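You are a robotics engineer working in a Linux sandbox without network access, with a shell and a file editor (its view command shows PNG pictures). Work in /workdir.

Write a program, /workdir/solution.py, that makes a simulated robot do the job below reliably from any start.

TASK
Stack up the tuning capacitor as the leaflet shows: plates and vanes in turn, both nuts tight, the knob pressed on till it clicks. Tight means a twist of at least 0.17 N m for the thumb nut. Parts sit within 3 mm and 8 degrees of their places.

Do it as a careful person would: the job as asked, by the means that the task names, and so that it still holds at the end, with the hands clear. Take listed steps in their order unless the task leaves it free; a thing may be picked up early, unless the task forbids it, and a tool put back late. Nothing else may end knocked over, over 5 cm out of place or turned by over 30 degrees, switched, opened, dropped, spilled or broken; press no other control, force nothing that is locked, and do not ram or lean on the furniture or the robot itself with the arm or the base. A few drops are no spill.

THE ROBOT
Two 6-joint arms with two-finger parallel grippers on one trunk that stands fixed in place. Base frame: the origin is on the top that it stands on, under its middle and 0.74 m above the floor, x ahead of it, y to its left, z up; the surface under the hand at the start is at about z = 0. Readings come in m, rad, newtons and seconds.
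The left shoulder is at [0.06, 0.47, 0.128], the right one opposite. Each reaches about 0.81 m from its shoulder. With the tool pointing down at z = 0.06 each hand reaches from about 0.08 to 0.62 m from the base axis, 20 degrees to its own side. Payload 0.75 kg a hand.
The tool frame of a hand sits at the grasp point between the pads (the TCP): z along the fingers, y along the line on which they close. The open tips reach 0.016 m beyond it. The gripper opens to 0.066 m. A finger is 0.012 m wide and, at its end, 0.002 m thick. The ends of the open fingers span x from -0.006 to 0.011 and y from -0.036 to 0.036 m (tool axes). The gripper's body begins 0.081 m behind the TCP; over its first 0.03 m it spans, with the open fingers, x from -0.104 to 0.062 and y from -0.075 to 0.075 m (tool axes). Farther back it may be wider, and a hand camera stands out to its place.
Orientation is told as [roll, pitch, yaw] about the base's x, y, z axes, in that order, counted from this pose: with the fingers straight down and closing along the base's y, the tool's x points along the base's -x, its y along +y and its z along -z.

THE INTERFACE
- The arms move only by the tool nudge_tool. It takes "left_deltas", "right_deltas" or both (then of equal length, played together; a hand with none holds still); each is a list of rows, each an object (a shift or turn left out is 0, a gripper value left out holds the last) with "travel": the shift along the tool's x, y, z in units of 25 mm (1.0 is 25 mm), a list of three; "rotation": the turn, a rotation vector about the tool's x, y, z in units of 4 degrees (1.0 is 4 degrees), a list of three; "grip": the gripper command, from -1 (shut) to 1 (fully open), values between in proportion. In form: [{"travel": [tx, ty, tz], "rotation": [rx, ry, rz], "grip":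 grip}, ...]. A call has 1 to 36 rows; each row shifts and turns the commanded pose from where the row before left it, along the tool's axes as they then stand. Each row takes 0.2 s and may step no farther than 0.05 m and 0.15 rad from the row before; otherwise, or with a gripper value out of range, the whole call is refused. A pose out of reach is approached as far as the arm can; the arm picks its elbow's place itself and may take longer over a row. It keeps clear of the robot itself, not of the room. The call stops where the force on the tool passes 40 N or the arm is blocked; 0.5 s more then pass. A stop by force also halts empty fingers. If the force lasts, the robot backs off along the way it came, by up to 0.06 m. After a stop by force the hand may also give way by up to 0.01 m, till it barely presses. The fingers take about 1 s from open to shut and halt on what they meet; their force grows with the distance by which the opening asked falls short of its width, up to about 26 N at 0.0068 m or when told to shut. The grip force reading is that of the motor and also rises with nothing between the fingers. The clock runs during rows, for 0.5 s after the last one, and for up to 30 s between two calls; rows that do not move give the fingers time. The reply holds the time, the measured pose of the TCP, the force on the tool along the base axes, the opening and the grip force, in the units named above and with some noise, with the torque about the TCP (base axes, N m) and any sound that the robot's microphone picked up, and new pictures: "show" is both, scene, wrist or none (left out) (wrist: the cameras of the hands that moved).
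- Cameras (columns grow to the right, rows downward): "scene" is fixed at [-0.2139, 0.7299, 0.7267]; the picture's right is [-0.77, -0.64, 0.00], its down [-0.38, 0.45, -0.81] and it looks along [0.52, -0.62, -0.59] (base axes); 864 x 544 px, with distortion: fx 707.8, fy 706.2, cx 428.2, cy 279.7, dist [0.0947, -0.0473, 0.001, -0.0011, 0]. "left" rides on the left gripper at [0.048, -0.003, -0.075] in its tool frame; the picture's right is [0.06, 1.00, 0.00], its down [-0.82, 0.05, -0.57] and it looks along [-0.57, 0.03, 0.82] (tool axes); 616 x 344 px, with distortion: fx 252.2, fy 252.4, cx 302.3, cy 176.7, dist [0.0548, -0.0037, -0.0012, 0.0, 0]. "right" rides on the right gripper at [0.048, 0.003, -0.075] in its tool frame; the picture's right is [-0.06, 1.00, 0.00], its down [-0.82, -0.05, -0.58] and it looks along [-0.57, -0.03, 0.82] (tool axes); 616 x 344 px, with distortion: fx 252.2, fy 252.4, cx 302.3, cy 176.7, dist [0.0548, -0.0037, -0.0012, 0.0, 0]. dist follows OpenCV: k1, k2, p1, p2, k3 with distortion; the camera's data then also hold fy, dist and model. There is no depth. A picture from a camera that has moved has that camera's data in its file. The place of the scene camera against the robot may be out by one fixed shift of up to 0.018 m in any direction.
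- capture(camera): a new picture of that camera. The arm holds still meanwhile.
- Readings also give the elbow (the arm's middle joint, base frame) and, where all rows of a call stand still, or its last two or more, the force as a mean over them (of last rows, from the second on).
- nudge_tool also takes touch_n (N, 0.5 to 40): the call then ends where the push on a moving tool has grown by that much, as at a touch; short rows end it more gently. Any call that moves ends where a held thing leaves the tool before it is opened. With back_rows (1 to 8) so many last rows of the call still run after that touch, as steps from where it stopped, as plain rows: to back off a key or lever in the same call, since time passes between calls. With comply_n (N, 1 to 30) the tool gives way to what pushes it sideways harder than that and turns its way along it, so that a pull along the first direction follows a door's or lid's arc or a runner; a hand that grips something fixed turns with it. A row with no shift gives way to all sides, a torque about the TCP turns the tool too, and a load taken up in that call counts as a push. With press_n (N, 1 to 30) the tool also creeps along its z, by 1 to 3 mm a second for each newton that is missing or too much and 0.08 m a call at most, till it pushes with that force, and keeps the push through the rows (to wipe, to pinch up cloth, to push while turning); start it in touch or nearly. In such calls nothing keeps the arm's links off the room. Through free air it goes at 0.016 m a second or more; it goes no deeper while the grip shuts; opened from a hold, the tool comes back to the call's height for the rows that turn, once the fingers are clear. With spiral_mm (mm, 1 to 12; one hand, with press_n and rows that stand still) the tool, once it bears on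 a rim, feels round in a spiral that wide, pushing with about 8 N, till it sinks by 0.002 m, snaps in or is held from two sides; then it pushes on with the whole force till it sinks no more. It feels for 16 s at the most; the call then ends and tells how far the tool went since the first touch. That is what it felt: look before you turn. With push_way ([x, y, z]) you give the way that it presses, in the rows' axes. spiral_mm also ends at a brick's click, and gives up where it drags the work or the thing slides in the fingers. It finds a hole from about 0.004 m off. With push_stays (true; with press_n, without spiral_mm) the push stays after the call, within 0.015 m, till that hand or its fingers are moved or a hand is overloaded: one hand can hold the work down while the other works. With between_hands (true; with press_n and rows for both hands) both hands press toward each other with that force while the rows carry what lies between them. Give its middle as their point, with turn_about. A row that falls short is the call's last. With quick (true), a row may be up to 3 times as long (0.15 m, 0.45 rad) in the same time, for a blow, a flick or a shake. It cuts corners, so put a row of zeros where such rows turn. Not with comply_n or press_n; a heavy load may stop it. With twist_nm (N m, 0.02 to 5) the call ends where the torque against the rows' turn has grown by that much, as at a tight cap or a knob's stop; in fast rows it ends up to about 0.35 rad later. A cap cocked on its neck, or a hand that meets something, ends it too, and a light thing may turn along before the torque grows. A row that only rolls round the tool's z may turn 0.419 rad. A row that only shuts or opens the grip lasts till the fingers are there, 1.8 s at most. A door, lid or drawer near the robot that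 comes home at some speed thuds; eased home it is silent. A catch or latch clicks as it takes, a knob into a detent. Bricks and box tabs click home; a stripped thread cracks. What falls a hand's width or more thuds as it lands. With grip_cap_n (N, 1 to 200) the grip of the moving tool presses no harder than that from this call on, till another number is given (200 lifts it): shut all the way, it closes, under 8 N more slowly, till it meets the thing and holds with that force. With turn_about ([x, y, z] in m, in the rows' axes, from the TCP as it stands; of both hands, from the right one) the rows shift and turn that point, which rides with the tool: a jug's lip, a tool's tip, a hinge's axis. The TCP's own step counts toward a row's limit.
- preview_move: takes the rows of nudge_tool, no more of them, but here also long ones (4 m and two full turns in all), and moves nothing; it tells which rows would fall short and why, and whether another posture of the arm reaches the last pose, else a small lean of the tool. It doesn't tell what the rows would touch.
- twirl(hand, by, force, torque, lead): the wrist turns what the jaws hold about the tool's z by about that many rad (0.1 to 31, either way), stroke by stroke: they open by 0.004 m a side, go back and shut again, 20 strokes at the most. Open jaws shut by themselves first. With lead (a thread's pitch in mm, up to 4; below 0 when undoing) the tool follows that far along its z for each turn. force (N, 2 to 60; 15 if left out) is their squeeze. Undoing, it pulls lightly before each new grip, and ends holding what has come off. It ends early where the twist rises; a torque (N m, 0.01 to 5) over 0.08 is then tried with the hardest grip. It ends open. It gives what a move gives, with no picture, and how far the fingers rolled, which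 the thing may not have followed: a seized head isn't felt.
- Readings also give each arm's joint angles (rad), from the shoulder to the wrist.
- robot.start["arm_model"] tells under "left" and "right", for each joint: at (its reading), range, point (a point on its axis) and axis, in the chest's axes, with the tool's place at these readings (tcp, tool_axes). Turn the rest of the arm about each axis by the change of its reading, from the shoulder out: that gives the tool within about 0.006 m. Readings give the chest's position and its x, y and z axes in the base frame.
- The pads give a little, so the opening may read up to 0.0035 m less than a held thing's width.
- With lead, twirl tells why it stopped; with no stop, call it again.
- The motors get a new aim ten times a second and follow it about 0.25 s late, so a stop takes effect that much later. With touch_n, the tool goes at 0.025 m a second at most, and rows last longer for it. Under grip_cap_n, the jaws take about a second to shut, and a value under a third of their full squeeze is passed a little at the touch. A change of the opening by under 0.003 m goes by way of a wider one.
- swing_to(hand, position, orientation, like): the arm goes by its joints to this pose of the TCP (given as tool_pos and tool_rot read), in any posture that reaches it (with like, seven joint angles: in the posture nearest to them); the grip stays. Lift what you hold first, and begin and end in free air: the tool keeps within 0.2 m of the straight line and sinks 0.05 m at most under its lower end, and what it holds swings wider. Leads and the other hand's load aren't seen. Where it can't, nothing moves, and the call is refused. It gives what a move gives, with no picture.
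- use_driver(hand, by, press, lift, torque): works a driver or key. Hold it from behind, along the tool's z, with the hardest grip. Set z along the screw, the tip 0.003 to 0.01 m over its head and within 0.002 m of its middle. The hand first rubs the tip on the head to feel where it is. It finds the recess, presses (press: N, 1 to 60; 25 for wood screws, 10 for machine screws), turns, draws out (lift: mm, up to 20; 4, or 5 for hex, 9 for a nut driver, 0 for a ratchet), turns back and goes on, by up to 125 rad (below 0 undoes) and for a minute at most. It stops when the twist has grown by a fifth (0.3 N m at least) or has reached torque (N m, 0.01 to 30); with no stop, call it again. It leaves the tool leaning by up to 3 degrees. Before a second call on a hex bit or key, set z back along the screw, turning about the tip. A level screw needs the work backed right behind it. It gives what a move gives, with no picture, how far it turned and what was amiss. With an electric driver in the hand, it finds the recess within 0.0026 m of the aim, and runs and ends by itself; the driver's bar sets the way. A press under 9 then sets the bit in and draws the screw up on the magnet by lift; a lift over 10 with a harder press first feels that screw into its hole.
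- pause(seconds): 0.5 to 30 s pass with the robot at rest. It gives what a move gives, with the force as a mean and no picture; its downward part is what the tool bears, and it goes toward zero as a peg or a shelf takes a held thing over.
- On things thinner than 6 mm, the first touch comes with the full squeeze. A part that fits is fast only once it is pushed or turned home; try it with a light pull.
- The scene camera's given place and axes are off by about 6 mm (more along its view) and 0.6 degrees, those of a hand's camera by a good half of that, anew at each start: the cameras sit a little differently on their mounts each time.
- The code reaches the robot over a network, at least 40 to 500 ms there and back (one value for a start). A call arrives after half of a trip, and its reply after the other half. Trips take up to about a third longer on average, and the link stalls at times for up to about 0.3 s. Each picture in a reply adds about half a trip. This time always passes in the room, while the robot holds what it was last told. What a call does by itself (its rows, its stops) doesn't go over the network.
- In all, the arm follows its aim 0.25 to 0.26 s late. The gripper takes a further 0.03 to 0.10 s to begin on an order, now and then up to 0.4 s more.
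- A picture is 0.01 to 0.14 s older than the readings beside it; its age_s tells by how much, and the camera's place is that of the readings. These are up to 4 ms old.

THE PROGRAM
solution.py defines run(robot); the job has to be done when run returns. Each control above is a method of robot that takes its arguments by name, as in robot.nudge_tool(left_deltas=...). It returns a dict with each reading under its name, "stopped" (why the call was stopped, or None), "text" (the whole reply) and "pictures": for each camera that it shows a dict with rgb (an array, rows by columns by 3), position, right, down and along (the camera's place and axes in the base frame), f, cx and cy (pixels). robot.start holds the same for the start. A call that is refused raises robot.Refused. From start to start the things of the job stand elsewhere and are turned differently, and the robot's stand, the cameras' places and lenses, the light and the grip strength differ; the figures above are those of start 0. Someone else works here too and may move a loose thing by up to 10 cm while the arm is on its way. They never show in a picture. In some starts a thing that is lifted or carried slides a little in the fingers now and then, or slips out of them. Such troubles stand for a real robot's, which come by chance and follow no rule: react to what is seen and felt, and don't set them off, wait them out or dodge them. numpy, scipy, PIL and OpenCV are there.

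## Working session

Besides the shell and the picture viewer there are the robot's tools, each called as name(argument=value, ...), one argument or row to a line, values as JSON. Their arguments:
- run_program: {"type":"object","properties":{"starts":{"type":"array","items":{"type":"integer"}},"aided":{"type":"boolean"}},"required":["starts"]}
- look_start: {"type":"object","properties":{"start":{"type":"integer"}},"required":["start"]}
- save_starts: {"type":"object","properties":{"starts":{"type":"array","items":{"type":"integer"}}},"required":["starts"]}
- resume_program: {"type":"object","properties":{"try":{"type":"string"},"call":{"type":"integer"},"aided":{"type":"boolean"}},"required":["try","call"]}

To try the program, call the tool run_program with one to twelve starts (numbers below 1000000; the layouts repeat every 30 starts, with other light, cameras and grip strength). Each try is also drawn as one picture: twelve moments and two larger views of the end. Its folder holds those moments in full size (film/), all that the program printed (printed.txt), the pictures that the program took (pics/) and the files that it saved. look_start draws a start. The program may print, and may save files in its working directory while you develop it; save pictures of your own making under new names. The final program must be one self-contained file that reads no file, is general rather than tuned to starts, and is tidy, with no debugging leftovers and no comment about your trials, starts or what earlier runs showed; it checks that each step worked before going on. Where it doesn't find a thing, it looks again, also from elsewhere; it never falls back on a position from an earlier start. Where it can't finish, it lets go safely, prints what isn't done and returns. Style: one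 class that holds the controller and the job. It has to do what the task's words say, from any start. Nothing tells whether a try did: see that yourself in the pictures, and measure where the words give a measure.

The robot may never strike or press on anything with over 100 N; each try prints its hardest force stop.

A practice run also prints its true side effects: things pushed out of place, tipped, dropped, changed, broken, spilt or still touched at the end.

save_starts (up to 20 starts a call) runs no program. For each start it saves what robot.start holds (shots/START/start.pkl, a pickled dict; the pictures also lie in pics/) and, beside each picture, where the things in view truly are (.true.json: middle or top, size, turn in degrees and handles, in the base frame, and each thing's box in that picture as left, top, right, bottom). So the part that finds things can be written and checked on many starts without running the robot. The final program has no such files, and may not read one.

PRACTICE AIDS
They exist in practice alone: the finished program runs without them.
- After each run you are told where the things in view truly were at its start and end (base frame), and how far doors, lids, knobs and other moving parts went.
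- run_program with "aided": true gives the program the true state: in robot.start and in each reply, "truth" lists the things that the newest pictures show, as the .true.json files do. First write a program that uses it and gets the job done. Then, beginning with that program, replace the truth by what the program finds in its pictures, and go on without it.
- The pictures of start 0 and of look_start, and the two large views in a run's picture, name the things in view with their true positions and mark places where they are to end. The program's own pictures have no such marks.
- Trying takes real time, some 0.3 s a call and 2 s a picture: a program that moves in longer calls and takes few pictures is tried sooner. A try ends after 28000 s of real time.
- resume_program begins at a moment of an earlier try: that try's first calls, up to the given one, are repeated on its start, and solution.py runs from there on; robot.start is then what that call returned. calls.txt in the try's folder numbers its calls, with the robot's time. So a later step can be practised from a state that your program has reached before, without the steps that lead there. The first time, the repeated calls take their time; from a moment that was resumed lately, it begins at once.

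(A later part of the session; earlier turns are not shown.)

```bash
cd /workdir && cat src/d_arm.py src/e_parts.py src/f_calib.py src/g_map.py src/h_find.py
```

```text
# ---------------------------------------------------------------- kinematics

UPPER_ARM, FOREARM, HAND = np.array([0.05955, 0.0, 0.3]), 0.3, 0.19975
LOWEST = np.array([-2.9, -0.75, 0.5, -2.0, 0.3, -2.93])
HIGHEST = np.array([2.9, 1.2, 2.95, 2.0, 2.15, 2.93])
DROOP = np.array([0.0, 2.7, 2.6, 16.0, 12.0, 0.0]) * 1e-3
LAG = np.array([4.7, 10.5, 7.5, 1.6, 2.2, 6.7]) * 1e-3


def forward(shoulder, q):
    upper = rot_z(q[0]) @ rot_y(q[1])
    fore = upper @ rot_y(q[2])
    tool = fore @ rot_z(q[3]) @ rot_y(q[4]) @ rot_z(q[5])
    return pose(tool, shoulder + upper @ UPPER_ARM + fore[:, 2] * FOREARM + tool[:, 2] * HAND)


def inverse(shoulder, T):
    """The joint angles, elbow up, that put the tool at T; None if it is out of reach."""
    wrist = T[:3, 3] - HAND * T[:3, 2] - shoulder
    length, bend = norm(UPPER_ARM), np.arctan2(UPPER_ARM[0], UPPER_ARM[2])
    cosine = (wrist @ wrist - length ** 2 - FOREARM ** 2) / (2 * length * FOREARM)
    if abs(cosine) > 1:
        return None
    elbow = np.arccos(cosine)
    waist = np.arctan2(wrist[1], wrist[0])
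    lift = (np.arctan2(np.hypot(wrist[0], wrist[1]), wrist[2])
            - np.arctan2(FOREARM * np.sin(elbow), length + FOREARM * cosine) - bend)
    w = (rot_z(waist) @ rot_y(lift + elbow + bend)).T @ T[:3, :3]
    return np.array([waist, lift, elbow + bend, np.arctan2(w[1, 2], w[0, 2]),
                     np.arccos(np.clip(w[2, 2], -1, 1)), np.arctan2(w[2, 1], -w[2, 0])])


def weight_torques(q):
    """What the arm's own weight loads each joint with, roughly, in N m."""
    upper = rot_y(q[1])
    fore = upper @ rot_y(q[2])
    hand = fore @ rot_z(q[3]) @ rot_y(q[4])
    elbow, tip = upper @ UPPER_ARM, 0.08 * hand[:, 2]
    beyond = 0.5 * 0.15 * fore[0, 2] + 0.3 * fore[0, 2] + tip[0]
    lever = np.array([-tip[1], tip[0], 0])
    return 9.81 * np.array([0, 1.98 * elbow[0] + beyond, beyond, lever @ fore[:, 2], lever @ hand[:, 1], 0])


def stand(errors):
    return pose(turn((errors[18], errors[19], 0)), (0, 0, errors[20]))


def true_tool(arm, q, errors=None):
    """Where the tool truly is at the readings q; errors: joint offsets, sag, the camera's seat, the trunk's stand."""
    errors = arm.errors if errors is None else errors
    return stand(errors) @ forward(arm.shoulder, q + errors[:6] + errors[6:12] * weight_torques(q))


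def camera_seat(arm, errors=None):
    errors = arm.errors if errors is None else errors
    return twist(errors[12:18]) @ arm.seat


def readings_for(arm, T):
    """The joint readings at which the tool truly is at T; None if it cannot get there."""
    true = inverse(arm.shoulder, inv(stand(arm.errors)) @ T)
    if true is None:
        return None
    q = true - arm.errors[:6]
    q = q - arm.errors[6:12] * weight_torques(q)
    return q if np.all(q > LOWEST) and np.all(q < HIGHEST) else None


def read_pose(reply, hand):
    return pose(Rotation.from_euler('xyz', reply[hand + '_tool_rot']).as_matrix() @ DOWN, reply[hand + '_tool_pos'])


def rows_between(poses):
    """The rows of nudge_tool that lead through these poses."""
    steps = [twist_of(inv(a) @ b) for a, b in zip(poses, poses[1:])]
    return [{'travel': (step[:3] / 0.025).tolist(), 'rotation': (step[3:] / (4 * DEG)).tolist()} for step in steps]


def joint_steps(shoulder, a, b, stride, sweep):
    """Joint angles evenly spaced from a to b, so that the tool steps at most stride (m) and sweep (rad)."""
    probes = [forward(shoulder, q) for q in np.linspace(a, b, 9)]
    steps = np.array([twist_of(inv(one) @ other) for one, other in zip(probes, probes[1:])])
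    need = 8 * max(np.linalg.norm(steps[:, :3], axis=1).max() / stride, np.linalg.norm(steps[:, 3:], axis=1).max() / sweep)
    return list(np.linspace(a, b, int(np.ceil(need + 1e-9)) + 1)[1:])


# ---------------------------------------------------------------- the parts, their grips and their seats

TIP = 17.3 * MM
POST_TOP, SHAFT_TOP, SQUARE_TOP, DECK, PITCH = 91.8 * MM, 102 * MM, 71 * MM, 22.8 * MM, 12 * MM


def grip_at(x, y, heading, width, tips, touch, cost=0.0):
    """A grip from above (mm): the tool's x along heading, the tips at one height and the contact at another."""
    return Record(T=pose(rot_z(heading + np.pi) @ DOWN, (x * MM, y * MM, tips * MM + TIP)), width=width * MM,
                  contact=TIP - (touch - tips) * MM, cost=cost)


def kind_of(name, shape, grips, holes=((0, 0),), **traits):
    """A kind of part: how it looks, how it is gripped, where its holes are and how it wants handling."""
    points = shape.edges[:, :3] * MM
    middle = (points.min(0) + points.max(0)) / 2
    usual = dict(round=False, least_score=0.45, most_lean=13 * DEG, aim_within=0.002, press=0.001,
                 plunge=0.017, started=0.004)
    return Record(name=name, shape=shape, points=points, middle=middle, grips=grips,
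                  radius=np.linalg.norm(points - middle, axis=1).max(),
                  holes=np.array([(x, y, 0) for x, y in holes]) * MM, **{**usual, **traits})


def round_kind(name, shape, width, tips, touch, **traits):
    grips = [grip_at(0, 0, a, width, tips, touch) for a in np.arange(16) * np.pi / 8]
    return kind_of(name, shape, grips, round=True, aim_within=0.0012, **traits)


def strip_grips(y, width, touch, places):
    """Grips across a plate; those from which the camera sees both holes cost least."""
    return [grip_at(side * x, y, heading, width, 0, touch, 0.3 * rank + 0.8 * (side * np.cos(heading) < 0))
            for rank, x in enumerate(places) for side in (-1, 1) for heading in (0, np.pi)]


POSTS = ((-POST_X, 0), (POST_X, 0))
PITCHES = np.array([0, -8, 8, -18, 18, -30, 30, -45, 45, -62, 62]) * DEG
BASE = kind_of('base', base_shape(), [])
PLATE = kind_of('plate', plate_shape(), strip_grips(-0.45, 44.3, 3.7, (36, 27, 45)), POSTS, press=0.003)
END_PLATE = kind_of('end plate', end_plate_shape(), strip_grips(-13, 54, 4, (26, 36, 14, 45)), POSTS)
VANE = kind_of('vane', vane_shape(), [grip_at(14 * np.cos(a), 14 * np.sin(a), a + side * np.pi / 2, 51.9, 3.5, 9.3, abs(a) / 2)
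                                      for a in np.arange(-60, 61, 15) * DEG for side in (-1, 1)])
COLLAR = round_kind('collar', round_shape(9, 10, 3.3), 18, 1.5, 6)
NUT = round_kind('thumb nut', nut_shape(), 24.8, 3, 8, most_lean=5 * DEG, plunge=0.014, started=0.003)
KNOB = round_kind('knob', round_shape(18.7, 20, 0), 37.4, 6, 13, most_lean=6 * DEG, started=0.002)


def new_part(kind, T, score=0.0, spread=None):
    return Record(kind=kind, T=T, score=score, spread=spread, view=None, tried=[])


def lowest_point(part):
    return apply(part.T, part.kind.points)[:, 2].min() - (0.003 if part.kind is NUT else 0.0032 if part.kind is PLATE else 0)


def fingertips(width):
    return np.array([(x, side * width / 2, TIP) for x in (-0.0025, 0.008) for side in (-1, 1)])


def assembly_steps():
    """What goes on, in the leaflet's order: the kind, its seat in the base's frame, and the top of its pins."""
    posts, shaft = (0, POST_Y * MM), (0, SHAFT_Y * MM)
    steps = []
    for level in range(4):
        steps.append(Record(kind=PLATE, seat=shift(*posts, DECK + level * PITCH), mouth=POST_TOP))
        steps.append(Record(kind=VANE, seat=shift(*shaft, DECK + level * PITCH), mouth=SHAFT_TOP))
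    top = DECK + 4 * PITCH
    steps.append(Record(kind=END_PLATE, seat=shift(*posts, top), mouth=POST_TOP))
    steps.append(Record(kind=COLLAR, seat=shift(*shaft, top + 8 * MM), mouth=SHAFT_TOP))
    for side in (-1, 1):
        steps.append(Record(kind=NUT, seat=shift(side * POST_X * MM, POST_Y * MM, top + 8 * MM), mouth=POST_TOP))
    steps.append(Record(kind=KNOB, seat=shift(*shaft, top + 18 * MM), mouth=SHAFT_TOP))
    return steps


def pin_points():
    """Points along the axes of the posts and the shaft, in the base's frame."""
    pins = ((-POST_X, POST_Y, POST_TOP), (POST_X, POST_Y, POST_TOP), (0, SHAFT_Y, SHAFT_TOP))
    return np.vstack([np.linspace((x * MM, y * MM, DECK), (x * MM, y * MM, top - 2 * MM), 16) for x, y, top in pins])


PINS = pin_points()


# ---------------------------------------------------------------- the robot's own bulk

def hand_gap(T, width, points):
    """How near the fingers and the body of a hand at T come to these points."""
    x, y, z = (apply(inv(T), points) / MM).T
    y = np.abs(y) - width / 2 / MM
    levels = (-81, -52, -38, 17.3)
    finger = np.maximum.reduce([np.interp(z, levels, (-22, -28, -22.5, -2.5)) - x,
                                x - np.interp(z, levels, (22, 26, 29, 8)),
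                                y - np.interp(z, levels, (29, 29, 27, 2)), -y, z - 17.3])
    rail = np.maximum.reduce([np.abs(x) - 26, np.abs(y + width / 2 / MM) - 75, z + 78])
    camera = np.sqrt((x - 50) ** 2 + (y + width / 2 / MM) ** 2 + (z + 80) ** 2) - 14
    return np.minimum.reduce([finger, rail, camera]).min() * MM


def hand_spheres(width):
    """Centres and radii in the tool frame; the first eight are the fingers."""
    w = width / 2 / MM
    fingers = [(x, side * (w + y), z, r) for side in (-1, 1)
               for x, y, z, r in ((3, 1, 12, 7), (3, 7, -12, 16), (-9, 14, -48, 21), (11, 14, -43, 20))]
    body = [(0, -52, -94, 30), (0, 0, -94, 30), (0, 52, -94, 30), (50, 0, -80, 14), (-83, 0, -122, 32),
            (0, 0, -135, 34), (0, 0, -170, 36), (0, 0, -200, 38)]
    return np.array(fingers + body) * MM


def link_spheres(arm, q):
    """Centres and radii of the forearm, the elbow and the upper arm's corner, in the base frame."""
    q = q + arm.errors[:6]
    upper = rot_z(q[0]) @ rot_y(q[1])
    elbow, along = arm.shoulder + upper @ UPPER_ARM, (upper @ rot_y(q[2]))[:, 2]
    return np.array([(*(elbow + s * along), 0.04) for s in (0, 0.08, 0.16, 0.24)]
                    + [(*(arm.shoulder + 0.3 * upper[:, 2]), 0.05)])


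def outside(*depths):
    """Distance from a body, given the distances beyond each of its bounding faces."""
    depths = np.array(depths)
    return np.linalg.norm(np.maximum(depths, 0), axis=0) + np.minimum(depths.max(0), 0)


def beyond_column(points, centre, radius, height):
    return outside(np.hypot(*(points[:, :2] - centre[:2]).T) - radius, points[:, 2] - height)


def beyond_rod(points, a, b, radius):
    share = np.clip((points - a) @ (b - a) / ((b - a) @ (b - a)), 0, 1)
    return np.linalg.norm(points - a - share[:, None] * (b - a), axis=1) - radius


LEAFLET_HALF, LEAFLET_DEPTH, LEAFLET_HEIGHT = 0.21, 0.0965, 0.265


def beyond_leaflet(points, T):
    depth, side, z = np.abs(apply(inv(T), points)).T
    face = (depth * LEAFLET_HEIGHT + (z - LEAFLET_HEIGHT) * LEAFLET_DEPTH) / np.hypot(LEAFLET_HEIGHT, LEAFLET_DEPTH)
    return outside(side - LEAFLET_HALF, face, z - LEAFLET_HEIGHT)


def beyond_base(points, T):
    local = apply(inv(T), points)
    x, y, z = local.T
    return np.minimum.reduce([outside(np.abs(x) - 0.079, np.abs(y) - 0.061, z - DECK),
                              outside(np.abs(x) - 0.061, np.abs(y + 0.007) - 0.046, z - 0.093),
                              beyond_column(local, (0, SHAFT_Y * MM), 0.019, 0.112)])


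# ---------------------------------------------------------------- calibration

ERROR_SPREAD = np.r_[[0.03] * 6, 1e-4, 0.002, 0.002, 0.008, 0.008, 1e-4, [0.003] * 3, [0.004] * 3]
STAND_SPREAD = np.array([0.004, 0.012, 0.002])
FLAT_SPREAD = np.array([0.1, 0.1, 0.0003, 0.001, 0.001, 0.5])


def covariance(fit, slack):
    """The uncertainty of a fit in the body's axes, widened by slack for what the edges do not tell."""
    return np.linalg.inv(fit.information / 2 + np.diag([1e3] * 3 + [4] * 3)) + np.diag(np.square(slack))


def adjust(arms, sightings, marks):
    """Finds the arms' errors and the poses of the marks that best explain the sightings of marks and fingers."""
    def unpack(x):
        return ({arm.hand: np.r_[e, x[36:39]] for arm, e in zip(arms, x[:36].reshape(2, 18))},
                [flat(*T[:2, 3], yaw_of(T)) @ twist(d) for T, d in zip(marks, x[39:].reshape(-1, 6))])

    def misfit(x):
        errors, placed = unpack(x)
        seats = {arm.hand: camera_seat(arm, errors[arm.hand]) for arm in arms}
        out = [x / spread]
        for s in sightings:
            seen = seats[s.arm.hand] @ s.T
            if s.mark is not None:
                seen = inv(placed[s.mark]) @ true_tool(s.arm, s.q, errors[s.arm.hand]) @ seen
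            r = s.weight @ twist_of(seen)
            out.append(r / (1 + r @ r / 30) ** 0.25)
        return np.concatenate(out)

    spread = np.r_[ERROR_SPREAD, ERROR_SPREAD, STAND_SPREAD, np.tile(FLAT_SPREAD, len(marks))]
    start = np.r_[arms[0].errors[:18], arms[1].errors, np.zeros(6 * len(marks))]
    errors, placed = unpack(least_squares(misfit, start, x_scale=np.minimum(spread, 0.01), ftol=1e-4, max_nfev=25).x)
    for arm in arms:
        arm.errors = errors[arm.hand]
    return placed


def sighting_of(view, fit, mark, slack):
    weight = np.linalg.cholesky(np.linalg.inv(covariance(fit, slack))).T
    return Record(arm=view.arm, q=view.q, T=fit.T, mark=mark, weight=weight)


def mask_fingers(view, seat, width):
    corners = np.array([(7.95, 0, 17.5), (-2.24, 0, 17.05), (-21.26, 5.22, -35), (-27, 7, -50), (-30, 90, -60),
                        (18.6, 90, -31.5), (18.6, 50, -31.5), (18.0, 23, -31), (16.09, 20.02, -25)]) * MM
    hidden = np.zeros_like(view.clear)
    for side in (-1, 1):
        pixels = project(view, apply(inv(seat), (corners + (0, width / 2, 0)) * (1, side, 1)))
        cv2.fillPoly(hidden, [np.rint(pixels).astype(np.int32)], 1)
    view.clear[cv2.dilate(hidden, np.ones((7, 7), np.uint8)) > 0] = 0
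    view.responses = None


def best_fit(view, shape, guesses, span, sigma, covers=(), keep=5):
    """The best of the fits that start from the most promising of these guesses (camera frame)."""
    fits = [fit_shape(view, shape, T, sigma, (5, 4, 3, 2, 2, 1.5), covers)
            for T in search(view, shape, guesses, span, keep, covers)]
    return max(fits, key=lambda fit: fit.score * min(fit.count, 40), default=None)


def plainer(plain, free):
    """A round thing's lean is hard to see: the fit with the lean as expected wins unless it is clearly worse."""
    return plain if free is None or plain is not None and plain.score > free.score - 0.09 else free


def placed_fit(view, kind, fit):
    """A fit in the base frame, with its uncertainty in the base's axes; small things are unsure in depth."""
    T = view.T @ fit.T
    both = np.kron(np.eye(2), T[:3, :3])
    depth = np.r_[T[:3, 3] - view.T[:3, 3], 0, 0, 0] * 0.00015 / kind.radius
    spread = both @ covariance(fit, [0.0004] * 3 + [0.004] * 3) @ both.T + np.outer(depth, depth)
    return Record(T=T, spread=spread, score=fit.score)


def fuse(kind, a, b):
    """The pose that agrees best with two fits of the same part; the later one, b, if they disagree."""
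    rot = align(a.T[:3, 2], b.T[:3, 2]) if kind.round else b.T[:3, :3] @ a.T[:3, :3].T
    step = np.r_[b.T[:3, 3] - a.T[:3, 3], turn_of(rot)]
    weighed = np.linalg.solve(a.spread + b.spread, step)
    if step @ weighed > 60:
        return b
    step = a.spread @ weighed
    return Record(T=pose(turn(step[3:]) @ a.T[:3, :3], a.T[:3, 3] + step[:3]), score=max(a.score, b.score),
                  spread=a.spread @ np.linalg.solve(a.spread + b.spread, b.spread))


# ---------------------------------------------------------------- the table from above

CELL = 0.003
GRID = np.stack(np.meshgrid(np.arange(0, 0.84, CELL), np.arange(-0.78, 0.78, CELL), 0.0, indexing='ij'), -1)[:, :, 0]
SURVEY = ((0.22, 0.4, -2.62), (0.38, 0.4, -2.62), (0.3, 0.1, -1.05), (0.45, 0.4, 0.52), (0.38, 0.4, 1.05), (0.38, 0.2, 2.09))


def mat_mask(view):
    """The pixels that show the bare green mat."""
    smooth = cv2.blur(view.image, (3, 3)) + 4
    chroma = np.log(smooth[..., 1:2] / smooth[..., ::2])
    green = (chroma.sum(-1) > 0.22) & (chroma[..., 0] > 0.05) & (chroma[..., 1] > -0.05) & (view.clear > 0)
    if green.sum() < 300:
        return np.zeros_like(green)
    return (np.linalg.norm(chroma - np.median(chroma[green], 0), axis=-1) < 0.15) & (view.clear > 0)


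def mat_at(view, points, within_reach=0.6):
    """For points in the base frame: 1 where the view shows mat, -1 where it shows something else, 0 if unseen."""
    local = apply(inv(view.T), points)
    pixels = project(view, local)
    column, row = np.moveaxis(np.clip(np.rint(pixels), 0, np.subtract(view.clear.shape[::-1], 1)).astype(int), -1, 0)
    seen = (view.clear[row, column] > 0) & (local[..., 2] > 0.03) & (np.linalg.norm(local, axis=-1) < within_reach)
    return seen * (2 * view.mat[row, column].astype(int) - 1)


def fit_leaflet(views):
    """The leaflet's pose: its face hides the mat, which shows just outside of it."""
    def rim(margin):
        side, rise = np.linspace(-1, 1, 17) * (LEAFLET_HALF - 0.01), np.linspace(0.05, 0.9, 8)
        edges = [np.c_[LEAFLET_DEPTH * (rise - 1), 0 * rise + s * (LEAFLET_HALF + margin), LEAFLET_HEIGHT * rise] for s in (-1, 1)]
        return np.vstack([np.c_[0 * side - LEAFLET_DEPTH - margin, side, 0 * side], *edges])

    inner, outer = np.vstack([rim(-0.004), rim(-0.02)]), np.vstack([rim(0.004), rim(0.012)])
    best = np.array([0.6, 0.0, 0.0])
    for step, count in ((0.016, 11), (0.006, 4), (0.002, 3)):
        steps = np.arange(-count, count + 1) * step
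        trials = best + np.array(list(itertools.product(steps, steps, np.array([-2.5, 0, 2.5]) * step)))
        inside, beside = (np.array([apply(flat(*trial), points) for trial in trials]) for points in (inner, outer))
        scores = sum((mat_at(v, beside) > 0).sum(1) - 1.5 * (mat_at(v, inside) > 0).sum(1) for v in views)
        best = trials[np.argmax(scores)]
    return flat(*best)


# ---------------------------------------------------------------- finding things anywhere in a picture

FINE = 0.002


def from_above(view, z=0.012):
    """The picture redrawn on a square grid at height z, x along its rows; None if it shows no table."""
    shown = GRID[mat_at(view, GRID, 0.55) != 0]
    if len(shown) < 200:
        return None
    spans = [np.arange(low - 0.02, high + 0.02, FINE) for low, high in zip(shown.min(0)[:2], shown.max(0)[:2])]
    grid = np.stack(np.meshgrid(*spans, z, indexing='ij'), -1)[:, :, 0]
    pixels = project(view, apply(inv(view.T), grid)).astype(np.float32)
    smooth = cv2.GaussianBlur(view.image, (0, 0), 0.3 * FINE * view.f[0] / view.T[2, 3])
    seen = mat_at(view, grid, 0.55)
    return Record(grid=grid, image=cv2.remap(smooth, pixels[..., 0], pixels[..., 1], cv2.INTER_LINEAR),
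                  clear=(seen != 0).astype(np.uint8), mat=seen > 0, responses=None)


def peaks(scores, least, apart, most):
    """The cells of the highest local maxima."""
    rows, columns = np.nonzero((scores >= cv2.dilate(scores, np.ones((apart, apart)))) & (scores > least))
    order = np.argsort(-scores[rows, columns])[:most]
    return list(zip(rows[order], columns[order]))


def likely_places(above, kind, allowed, most):
    """Level poses in which the outline of a flat kind of part matches the edges seen from above."""
    rims = kind.shape.edges[(kind.shape.edges[:, 9] >= 0) & (kind.shape.edges[:, 5] == 0)]
    rims = rims[::1 + len(rims) // 90]
    pad, (height, width) = int(kind.radius / FINE) + 2, above.clear.shape
    responses = np.pad(edge_responses(above), ((0, 0), (pad, pad), (pad, pad)), constant_values=0.15)
    best, yaws = np.zeros((height, width), np.float32), np.zeros((height, width))
    for yaw in np.arange(72) * 5 * DEG:
        cells = np.rint((rims[:, :3] * MM - kind.middle) @ rot_z(yaw).T / FINE).astype(int) + pad
        normals = rims[:, 6:9] @ rot_z(yaw).T
        bins = np.rint(np.arctan2(normals[:, 0], normals[:, 1]) / np.pi * 8).astype(int) % 8
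        scores = np.zeros_like(best)
        for index, (row, column, _) in zip(bins, cells):
            scores += responses[index, row:row + height, column:column + width]
        yaws[scores > best] = yaw
        best = np.maximum(best, scores)
    best *= allowed / len(rims)
    return [Record(T=flat(*above.grid[cell][:2], yaws[cell], above.grid[cell][2]) @ shift(*-kind.middle), merit=best[cell])
            for cell in peaks(best, 0.24, 11, most)]


def likely_blobs(above, allowed, most):
    """The middles of small things that stand out from the mat or the board around them."""
    filled = np.where(above.clear[..., None] > 0, above.image, np.median(above.image[above.clear > 0], 0))
    around = cv2.medianBlur(np.clip(filled, 0, 255).astype(np.uint8), 35)
    odd = np.minimum(contrast(np.log(filled + 12) - np.log(around + 12.0)), 0.4).astype(np.float32) * above.clear
    solid = cv2.GaussianBlur(cv2.morphologyEx(cv2.blur(odd, (2, 2)), cv2.MORPH_OPEN, np.ones((4, 4))), (0, 0), 3.5)
    return [Record(T=shift(*above.grid[cell]), merit=solid[cell]) for cell in peaks(solid * allowed, 0.06, 11, most)]


def colour_of(view, kind, T):
    """Brightness, redness and yellowness of a part at T (base frame), each against the mat's own."""
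    inner = kind.middle + (kind.points - kind.middle) * 0.62
    pixels = project(view, apply(inv(view.T) @ T, inner))
    pixels = np.rint(pixels[shows(view, pixels)]).astype(int)
    if len(pixels) < 5:
        return np.zeros(3)
    red, green, blue = np.log(np.median(view.image[pixels[:, 1], pixels[:, 0]], 0) + 4) - view.mat_colour
    return np.array([green, red - green, green - blue])
```

```bash
cd /workdir && cat src/m_motion.py src/n_see.py
```

```text
# ---------------------------------------------------------------- the controller and the job

OPEN = 0.066


class CapacitorJob:
    def __init__(self, robot):
        self.robot = robot
        self.reply = robot.start
        self.arms = [self.new_arm('left', (-1, 1, 1, -1, 1, -1)), self.new_arm('right', (1, 1, 1, 1, 1, 1))]
        self.note(robot.start)
        self.sightings, self.marks = [], []
        self.base = None
        self.leaflet = None
        self.back_wall, self.side_wall = 0.68, -0.6
        self.mat = np.zeros(GRID.shape[:2], bool)
        self.parts = []
        self.stack = []

    def new_arm(self, hand, signs):
        start = self.robot.start
        shoulder = np.add(start['chest position'], start['arm_model'][hand]['point'][1])
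        seat = inv(read_pose(start, hand)) @ view_of(start['pictures'][hand]).T
        q = inverse(shoulder, read_pose(start, hand))
        return Record(hand=hand, shoulder=shoulder, signs=np.array(signs), side=np.sign(shoulder[1]), seat=seat,
                      errors=np.zeros(21), q=q, aim=q, aim_known=False, width=0.0, load=None)

    # ------------------------------------------------------------ moving

    def note(self, reply):
        self.reply = reply
        for arm in self.arms:
            angles = np.delete(reply[arm.hand + '_joint angles'], 2) * arm.signs
            finer = inverse(arm.shoulder, read_pose(reply, arm.hand))
            arm.q = finer if finer is not None and np.abs(finer - angles).max() < 0.02 else angles
            arm.width = reply[arm.hand + '_grip_width']
        if reply['stopped']: self.say('STOPPED', reply['stopped'])  #dbg
        return reply

    def swing(self, arm, q):
        """Swings to the joint angles q, which also makes the commanded pose known again."""
        aim = q - DROOP * weight_torques(q)
        T = forward(arm.shoulder, aim)
        self.note(self.robot.swing_to(hand=arm.hand, position=T[:3, 3].tolist(),
                                      orientation=Rotation.from_matrix(T[:3, :3] @ DOWN).as_euler('xyz').tolist(),
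                                      like=np.insert(aim * arm.signs, 2, 0).tolist()))
        arm.aim_known = not self.reply['stopped']
        arm.aim = aim if arm.aim_known else arm.q

    def send(self, arm, aims, stride=0.04, still=1, grip=None, **options):
        """Leads the motors' aim through these joint angles; tells whether the arm went unhindered."""
        path = [arm.aim]
        for aim in aims:
            path += joint_steps(arm.shoulder, path[-1], aim, stride, min(0.135, 5 * stride))
        path += path[-1:] * still
        rows = rows_between([forward(arm.shoulder, q) for q in path])
        if grip is not None:
            rows[0]['grip'] = float(np.clip(2 * grip / OPEN - 1, -1, 1))
        for first in range(0, len(rows), 36):
            chosen = options if first + 36 >= len(rows) else {k: v for k, v in options.items() if k != 'show'}
            self.note(self.robot.nudge_tool(**{arm.hand + '_deltas': rows[first:first + 36]}, **chosen))
            if self.reply['stopped']:
                arm.aim, arm.aim_known = arm.q, False
                return False
        arm.aim = path[-1]
        return True

    def move(self, arm, readings, **options):
        """Goes through these joint readings, aiming beyond each for the joints' sag and friction."""
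        aims, before = [], arm.q
        for q in readings:
            aims.append(q - DROOP * weight_torques(q) + LAG * np.clip((q - before) / 0.002, -1, 1))
            before = q
        return self.send(arm, aims, **options)

    def slide(self, arm, start, end, step=0.01, **options):
        """Moves the tool along the straight line between two poses, as far as that is in reach."""
        count = int(np.ceil(norm(end[:3, 3] - start[:3, 3]) / step + 1e-9))
        readings = [readings_for(arm, between(start, end, share)) for share in np.arange(1, count + 1) / count]
        return self.move(arm, [q for q in readings if q is not None], **options)

    def settle(self, arm, q, points, tolerance):
        """Comes down onto the readings q again and again till the tool's points lie within tolerance in x and y."""
        wanted = apply(true_tool(arm, q), points)
        aim = q - DROOP * weight_torques(q) + LAG
        for attempt in range(12):
            back = aim - LAG - (0.012, 0.025, 0.02, 0.025, 0.025, 0.025)
            if not self.send(arm, [back, back, aim], stride=0.012):
                return False
            miss = apply(true_tool(arm, arm.q), points) - wanted
            if np.linalg.norm(miss[:, :2], axis=1).max() < tolerance * (1 + 0.08 * attempt) and abs(miss[0, 2]) < 0.004:
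                break
            aim = aim + (q - arm.q) / (attempt + 1.3)
        self.say('settle', attempt + 1, miss.ravel() * 1e3)  #dbg
        return True

    def set_grip(self, arm, width):
        return self.send(arm, [], still=2, grip=width)

    # ------------------------------------------------------------ keeping clear

    def beyond_room(self, points, with_base=True):
        """How far each point is from the walls, the leaflet, the mast and the capacitor."""
        gaps = [self.back_wall - points[:, 0], points[:, 1] - self.side_wall,
                beyond_column(points, (0, 0), 0.03, 2.0), beyond_column(points, (0, 0), 0.056, 0.075)]
        if self.leaflet is not None:
            gaps.append(beyond_leaflet(points, self.leaflet))
        if with_base and self.base is not None:
            gaps.append(beyond_base(points, self.base))
        return np.min(gaps, 0)

    def clearance(self, arm, q, width=OPEN, load=None, with_base=True):
        """The least gap between the arm, with what it carries, and what it must not touch."""
        T = true_tool(arm, q)
        hand = hand_spheres(width)
        if load is not None:
            carried = apply(load.T, load.kind.points[::12])
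            hand = np.vstack([hand, np.c_[carried, np.full(len(carried), 0.003)]])
        centres, radii = apply(T, hand[:, :3]), hand[:, 3]
        links = link_spheres(arm, q)
        own = np.minimum.reduce([beyond_column(centres, arm.shoulder, 0.105, 0.02),
                                 beyond_column(centres, arm.shoulder, 0.06, 0.15),
                                 beyond_rod(centres, arm.shoulder, links[-1, :3], 0.02)])
        return min((np.minimum(self.beyond_room(centres, with_base), own) - radii).min(),
                   (self.beyond_room(links[:, :3]) - links[:, 3]).min(),
                   (centres[8:16, 2] - radii[8:16]).min() - 0.02)

    def route(self, arm, goal):
        """Joint readings to pass through on the way to goal; of several ways, the first that is clear enough."""
        def raised(q):
            T = true_tool(arm, q)
            rise = max(0.0, 0.165 - T[2, 3])
            above = readings_for(arm, shift(z=rise) @ T)
            return q - (0, rise / max(0.4, norm(T[:3, 3] - arm.shoulder)), 0, 0, 0, 0) if above is None else above

        def drawn_in(q, roll):
            return np.array([q[0], -0.1, 1.7, 0, 1.54, roll])

        def margin(q):
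            height = true_tool(arm, q)[2, 3] - (0.05 if arm.load is None else 0.07)
            return min(self.clearance(arm, q, max(arm.width, 0.03), arm.load), height)

        a, b = arm.q, goal
        inner = [drawn_in(a, a[5]), drawn_in(b, b[5])]
        ways = [[], [raised(a), raised(b)], [raised(a), inner[0], raised(b)], [raised(a), inner[1], raised(b)],
                inner, [raised(a), *inner, raised(b)], [raised(a), inner[0], drawn_in(b, a[5]), inner[1], raised(b)]]
        enough = min(0.025, margin(a), margin(b)) - 0.003
        margins = []
        for way in ways:
            stops = [a, *way, b]
            margins.append(min((margin(q) for one, other in zip(stops, stops[1:])
                                for q in joint_steps(arm.shoulder, one, other, 0.025, 0.2)), default=enough))
            if margins[-1] >= enough:
                break
        if max(margins) < enough: self.say('TIGHT ROUTE', enough, margins)  #dbg
        return [*ways[int(np.argmax(margins))], b]

    def travel(self, arm, goal, **options):
        if not arm.aim_known:
            self.swing(arm, arm.q)
        return self.move(arm, self.route(arm, goal), **options)

    def park(self, arm):
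        home = np.array([-0.2 * arm.side, -0.3, 1.7, 0, 1.74, np.clip(arm.q[5], -1, 1)])
        if np.abs(arm.q - home).max() > 0.08:
            self.travel(arm, home, still=0)

    def make_way(self, arm):
        for other in self.arms:
            if other is not arm:
                self.park(other)

    # ------------------------------------------------------------ seeing

    def look(self, arm, q=None, **options):
        """Travels to q, if given, and takes a picture with the hand's camera."""
        if q is None or not self.travel(arm, q, show='wrist', still=2, **options):
            self.send(arm, [], show='wrist')
        return self.wrist_view(arm, self.reply)

    def wrist_view(self, arm, reply):
        view = view_of(reply['pictures'][arm.hand])
        view.arm, view.q, view.width = arm, arm.q, arm.width
        view.T = true_tool(arm, arm.q) @ camera_seat(arm)
        mask_fingers(view, camera_seat(arm), max(arm.width, 0.002))
        view.mat = mat_mask(view)
        view.mat_colour = np.log(np.median(view.image[view.mat], 0) + 4) if view.mat.any() else np.log(np.full(3, 100))
        return view

    def survey(self, arm, turned=0.0):
        """Pictures from high up that together show this arm's half of the table."""
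        self.make_way(arm)
        poses = [pose(rot_z(heading * arm.side + turned) @ DOWN, (x, y * arm.side, 0.3)) for x, y, heading in SURVEY]
        readings = [q for q in (readings_for(arm, T) for T in poses) if q is not None]
        return [self.look(arm, q, grip=OPEN) for q in sorted(readings, key=lambda q: q[5])]

    def map_table(self, views):
        """Finds the bare mat, the walls at its edges and the leaflet, by what is now known of the arms."""
        for view in views:
            view.T = true_tool(view.arm, view.q) @ camera_seat(view.arm)
        self.mat = np.any([mat_at(view, GRID) > 0 for view in views], 0)
        solid = cv2.morphologyEx(self.mat.astype(np.uint8), cv2.MORPH_OPEN, np.ones((5, 5)))
        self.back_wall = GRID[solid.sum(1) > 25, 0, 0].max()
        self.side_wall = GRID[0, solid.sum(0) > 25, 1].min()
        self.leaflet = fit_leaflet(views)
        self.say('map', self.back_wall, self.side_wall, twist_of(self.leaflet))  #dbg

    def viewpoints(self, arm, target, distance, angle, margin):
        """Readings from which the camera sees target at this distance, this angle off the tool's axis."""
        outward = rot_z(np.arctan2(*(target - arm.shoulder)[1::-1]))
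        sight = np.array([-np.sin(angle), 0, np.cos(angle)])
        found = []
        for lean, sideways in itertools.product((0, -0.35, 0.3, 0.6, 0.85), (0, -0.3, 0.3)):
            for heading in np.arange(-5, 6) * 0.55:
                rot = outward @ turn((sideways, -lean, 0)) @ rot_z(heading) @ DOWN
                way = rot @ sight
                T = pose(rot, target - distance * way - rot @ arm.seat[:3, 3])
                q = readings_for(arm, T) if way[2] < -0.55 and T[2, 3] > 0.045 + margin else None
                if q is not None and self.clearance(arm, q) > margin:
                    found.append(Record(q=q, way=way, lean=np.hypot(lean, sideways)))
        return found

    def sight_fingers(self, arm, view):
        """Measures how the camera sits on the hand from the outline of the fingers."""
        bare = Record(**{**vars(view), 'clear': np.pad(np.ones_like(view.clear)[4:-4, 4:-4], 4), 'responses': None})
        guesses = [inv(camera_seat(arm)) @ shift(z=z) for z in (-0.004, 0, 0.004)]
        fit = best_fit(bare, finger_shape(view.width), guesses, 20, [0.004] * 3 + [0.005] * 3)
        if fit is not None and fit.score > 0.55:
            self.sightings.append(sighting_of(view, fit, None, [0.0001] * 3 + [0.001] * 3))
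        self.say('fingers', arm.hand, fit and fit.score)  #dbg

    def sight_base(self, view, doubt):
        """Fits the base in a wrist view, where it is expected within doubt (m); None if it is not there."""
        T = inv(view.T) @ self.base
        steps = (-1, 0, 1) if doubt > 0.006 else (0,)
        guesses = [turned_about(T @ shift(z=0.5 * doubt * z), BASE.middle, turn(np.array(tip) * min(2 * doubt, 0.06)))
                   for z in steps for tip in itertools.product(steps, repeat=3)]
        span = min(doubt * view.f[0] / norm(T[:3, 3]) * 1.5 + 3, 60)
        fit = best_fit(view, BASE.shape, guesses, span, [0.01] * 3 + [0.1] * 3, self.stack_covers(view))
        self.say('base', view.arm.hand, fit and (fit.score, fit.count, twist_of(inv(T) @ fit.T) * 1e3))  #dbg
        return fit if fit is not None and fit.score > 0.5 and fit.count > 60 else None

    def stack_covers(self, view):
        return [(step.kind.shape, inv(view.T) @ self.base @ step.seat) for step in self.stack]

    def calibrate(self, arm, count, doubt):
        """Looks at the base from count sides, and learns from that where the base, the tool and the camera are."""
        taken, good = [], 0
        while good < count and len(taken) < count + 4:
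            target = apply(self.base, (0, 0, 0.03))
            options = (self.viewpoints(arm, target, 0.22, 20 * DEG, 0.015 + doubt)
                       or self.viewpoints(arm, target, 0.3, 30 * DEG, 0.015 + doubt))
            if not options:
                break
            scale = np.array([3, 2, 2, 2, 2, 0.8])
            if taken:
                choice = max(options, key=lambda o: min(norm((o.q - q) * scale) for q in taken) - o.lean + o.way[2] * -2)
            else:
                choice = min(options, key=lambda o: o.lean + o.way[2] + 0.2 * abs(o.q[5]))
            taken.append(choice.q)
            view = self.look(arm, choice.q, grip=OPEN)
            if sum(s.arm is arm and s.mark is None for s in self.sightings) < 3:
                self.sight_fingers(arm, view)
            fit = self.sight_base(view, doubt)
            if fit is not None:
                self.sightings.append(sighting_of(view, fit, len(self.marks) - 1, [0.0003] * 3 + [0.002] * 3))
                self.marks = adjust(self.arms, self.sightings, self.marks)
                self.base = self.marks[-1]
                good += 1
                doubt = max(0.005, doubt / 2.2)
        self.say('calibrated', arm.hand, arm.errors[:6] / DEG, arm.errors[12:15] * 1e3, twist_of(self.base))  #dbg
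        return good >= min(count, 3)

    def locate(self, view, kind, T, doubt, thorough):
        """Fits a loose part that is expected within doubt (m) of T; thorough, it tries all leans and turns."""
        middle = apply(T, kind.middle)
        if not thorough:
            rotations = [T[:3, :3] @ turn(tip) for tip in 0.1 * np.vstack([np.zeros(3), np.eye(3), -np.eye(3)])]
            heights = middle[2] + np.array([-0.003, 0.003])
        else:
            leans = (0.2, 0.45, 0.8, 1.57) if kind.round else (0.2, 0.42)
            tips = [np.eye(3)] + [turn(rot_z(a)[:, 0] * lean) for lean in leans for a in np.arange(8) * np.pi / 4]
            yaws = (0,) if kind.round else yaw_of(T) + np.array([-0.2, -0.1, 0, 0.1, 0.2])
            rotations = [tip @ rot_z(yaw) for tip in tips for yaw in yaws]
            heights = (0.006, 0.015, 0.024)
        back = inv(view.T)
        guesses = [back @ pose(rot, (*middle[:2], z) - rot @ kind.middle) for rot in rotations for z in heights]
        span = min(doubt * view.f[0] / norm(apply(back, middle)) + 3, 50)
        covers = [] if self.base is None else [(BASE.shape, back @ self.base)]
        fit = best_fit(view, kind.shape, guesses, span, [0.01] * 3 + [0.2] * 3, covers, 8)
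        if kind.round:
            upright = [back @ shift(*middle[:2], z - kind.middle[2]) for z in heights]
            fit = plainer(best_fit(view, kind.shape, upright, span, [0.01] * 3 + [0.005] * 3, covers), fit)
        self.say('locate', kind.name, fit and (fit.score, fit.count, apply(view.T @ fit.T, kind.middle), tilt_of(view.T @ fit.T) / DEG))  #dbg
        if fit is None or fit.score < kind.least_score or fit.count < 25:
            return None
        return placed_fit(view, kind, fit)

    def sight_part(self, view, part):
        """Improves what is known of a part's pose by a close view; tells whether the part is there."""
        seen = None if part.view is None else self.locate(view, part.kind, part.T, 0.005, False)
        if seen is None or seen.score < 0.7:
            fits = [seen, self.locate(view, part.kind, part.T, 0.015, True)]
            seen = max((fit for fit in fits if fit is not None), key=lambda fit: fit.score, default=None)
        if seen is None:
            return False
        seen = seen if part.spread is None else fuse(part.kind, part, seen)
        part.T, part.spread, part.score, part.view = seen.T, seen.spread, seen.score, view
        return True

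    def base_below(self, view):
        """The base's pose as the hand over it sees it, past the part that it carries; None if it is not there."""
        load = view.arm.load
        covers = self.stack_covers(view) + ([] if load is None else [(load.kind.shape, inv(camera_seat(view.arm)) @ load.T)])
        expected = inv(view.T) @ self.base
        sigma = (0.003, 0.003, 0.001, 0.004, 0.004, 0.03)
        fit = best_fit(view, BASE.shape, [expected @ flat(0, 0, yaw) for yaw in (-0.03, 0, 0.03)], 12, sigma, covers, 2)
        self.say('below', fit and (fit.score, fit.count, twist_of(inv(expected) @ fit.T) * 1e3))  #dbg
        return view.T @ fit.T if fit is not None and fit.score > 0.5 and fit.count > 30 else None

    def inspect_load(self, view, doubt):
        """Measures how the carried part sits in the hand; tells whether it is there."""
        arm, load = view.arm, view.arm.load
        seat = camera_seat(arm)
        contact = apply(inv(load.T), (0.003, 0, TIP - 0.004))
        tips = np.vstack([np.zeros(3), np.eye(3), -np.eye(3), 2 * np.eye(3)[:2], -2 * np.eye(3)[:2]]) * 20 * doubt
        guesses = [inv(seat) @ shift(z=z) @ turned_about(load.T, contact, turn(tip)) for tip in tips for z in (-doubt / 2, doubt / 2)]
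        fit = best_fit(view, load.kind.shape, guesses, 3 + doubt * 3500, [0.003] * 3 + [0.1] * 3)
        if load.kind.round:
            fit = plainer(best_fit(view, load.kind.shape, guesses[:2], 3 + doubt * 3500, [0.003] * 3 + [0.005] * 3), fit)
        self.say('load', fit and (fit.score, fit.count, twist_of(inv(load.T) @ seat @ fit.T) * 1e3))  #dbg
        if fit is None or fit.score < load.kind.least_score - 0.1 or fit.count < 15:
            return False
        load.T = seat @ fit.T
        return True
```

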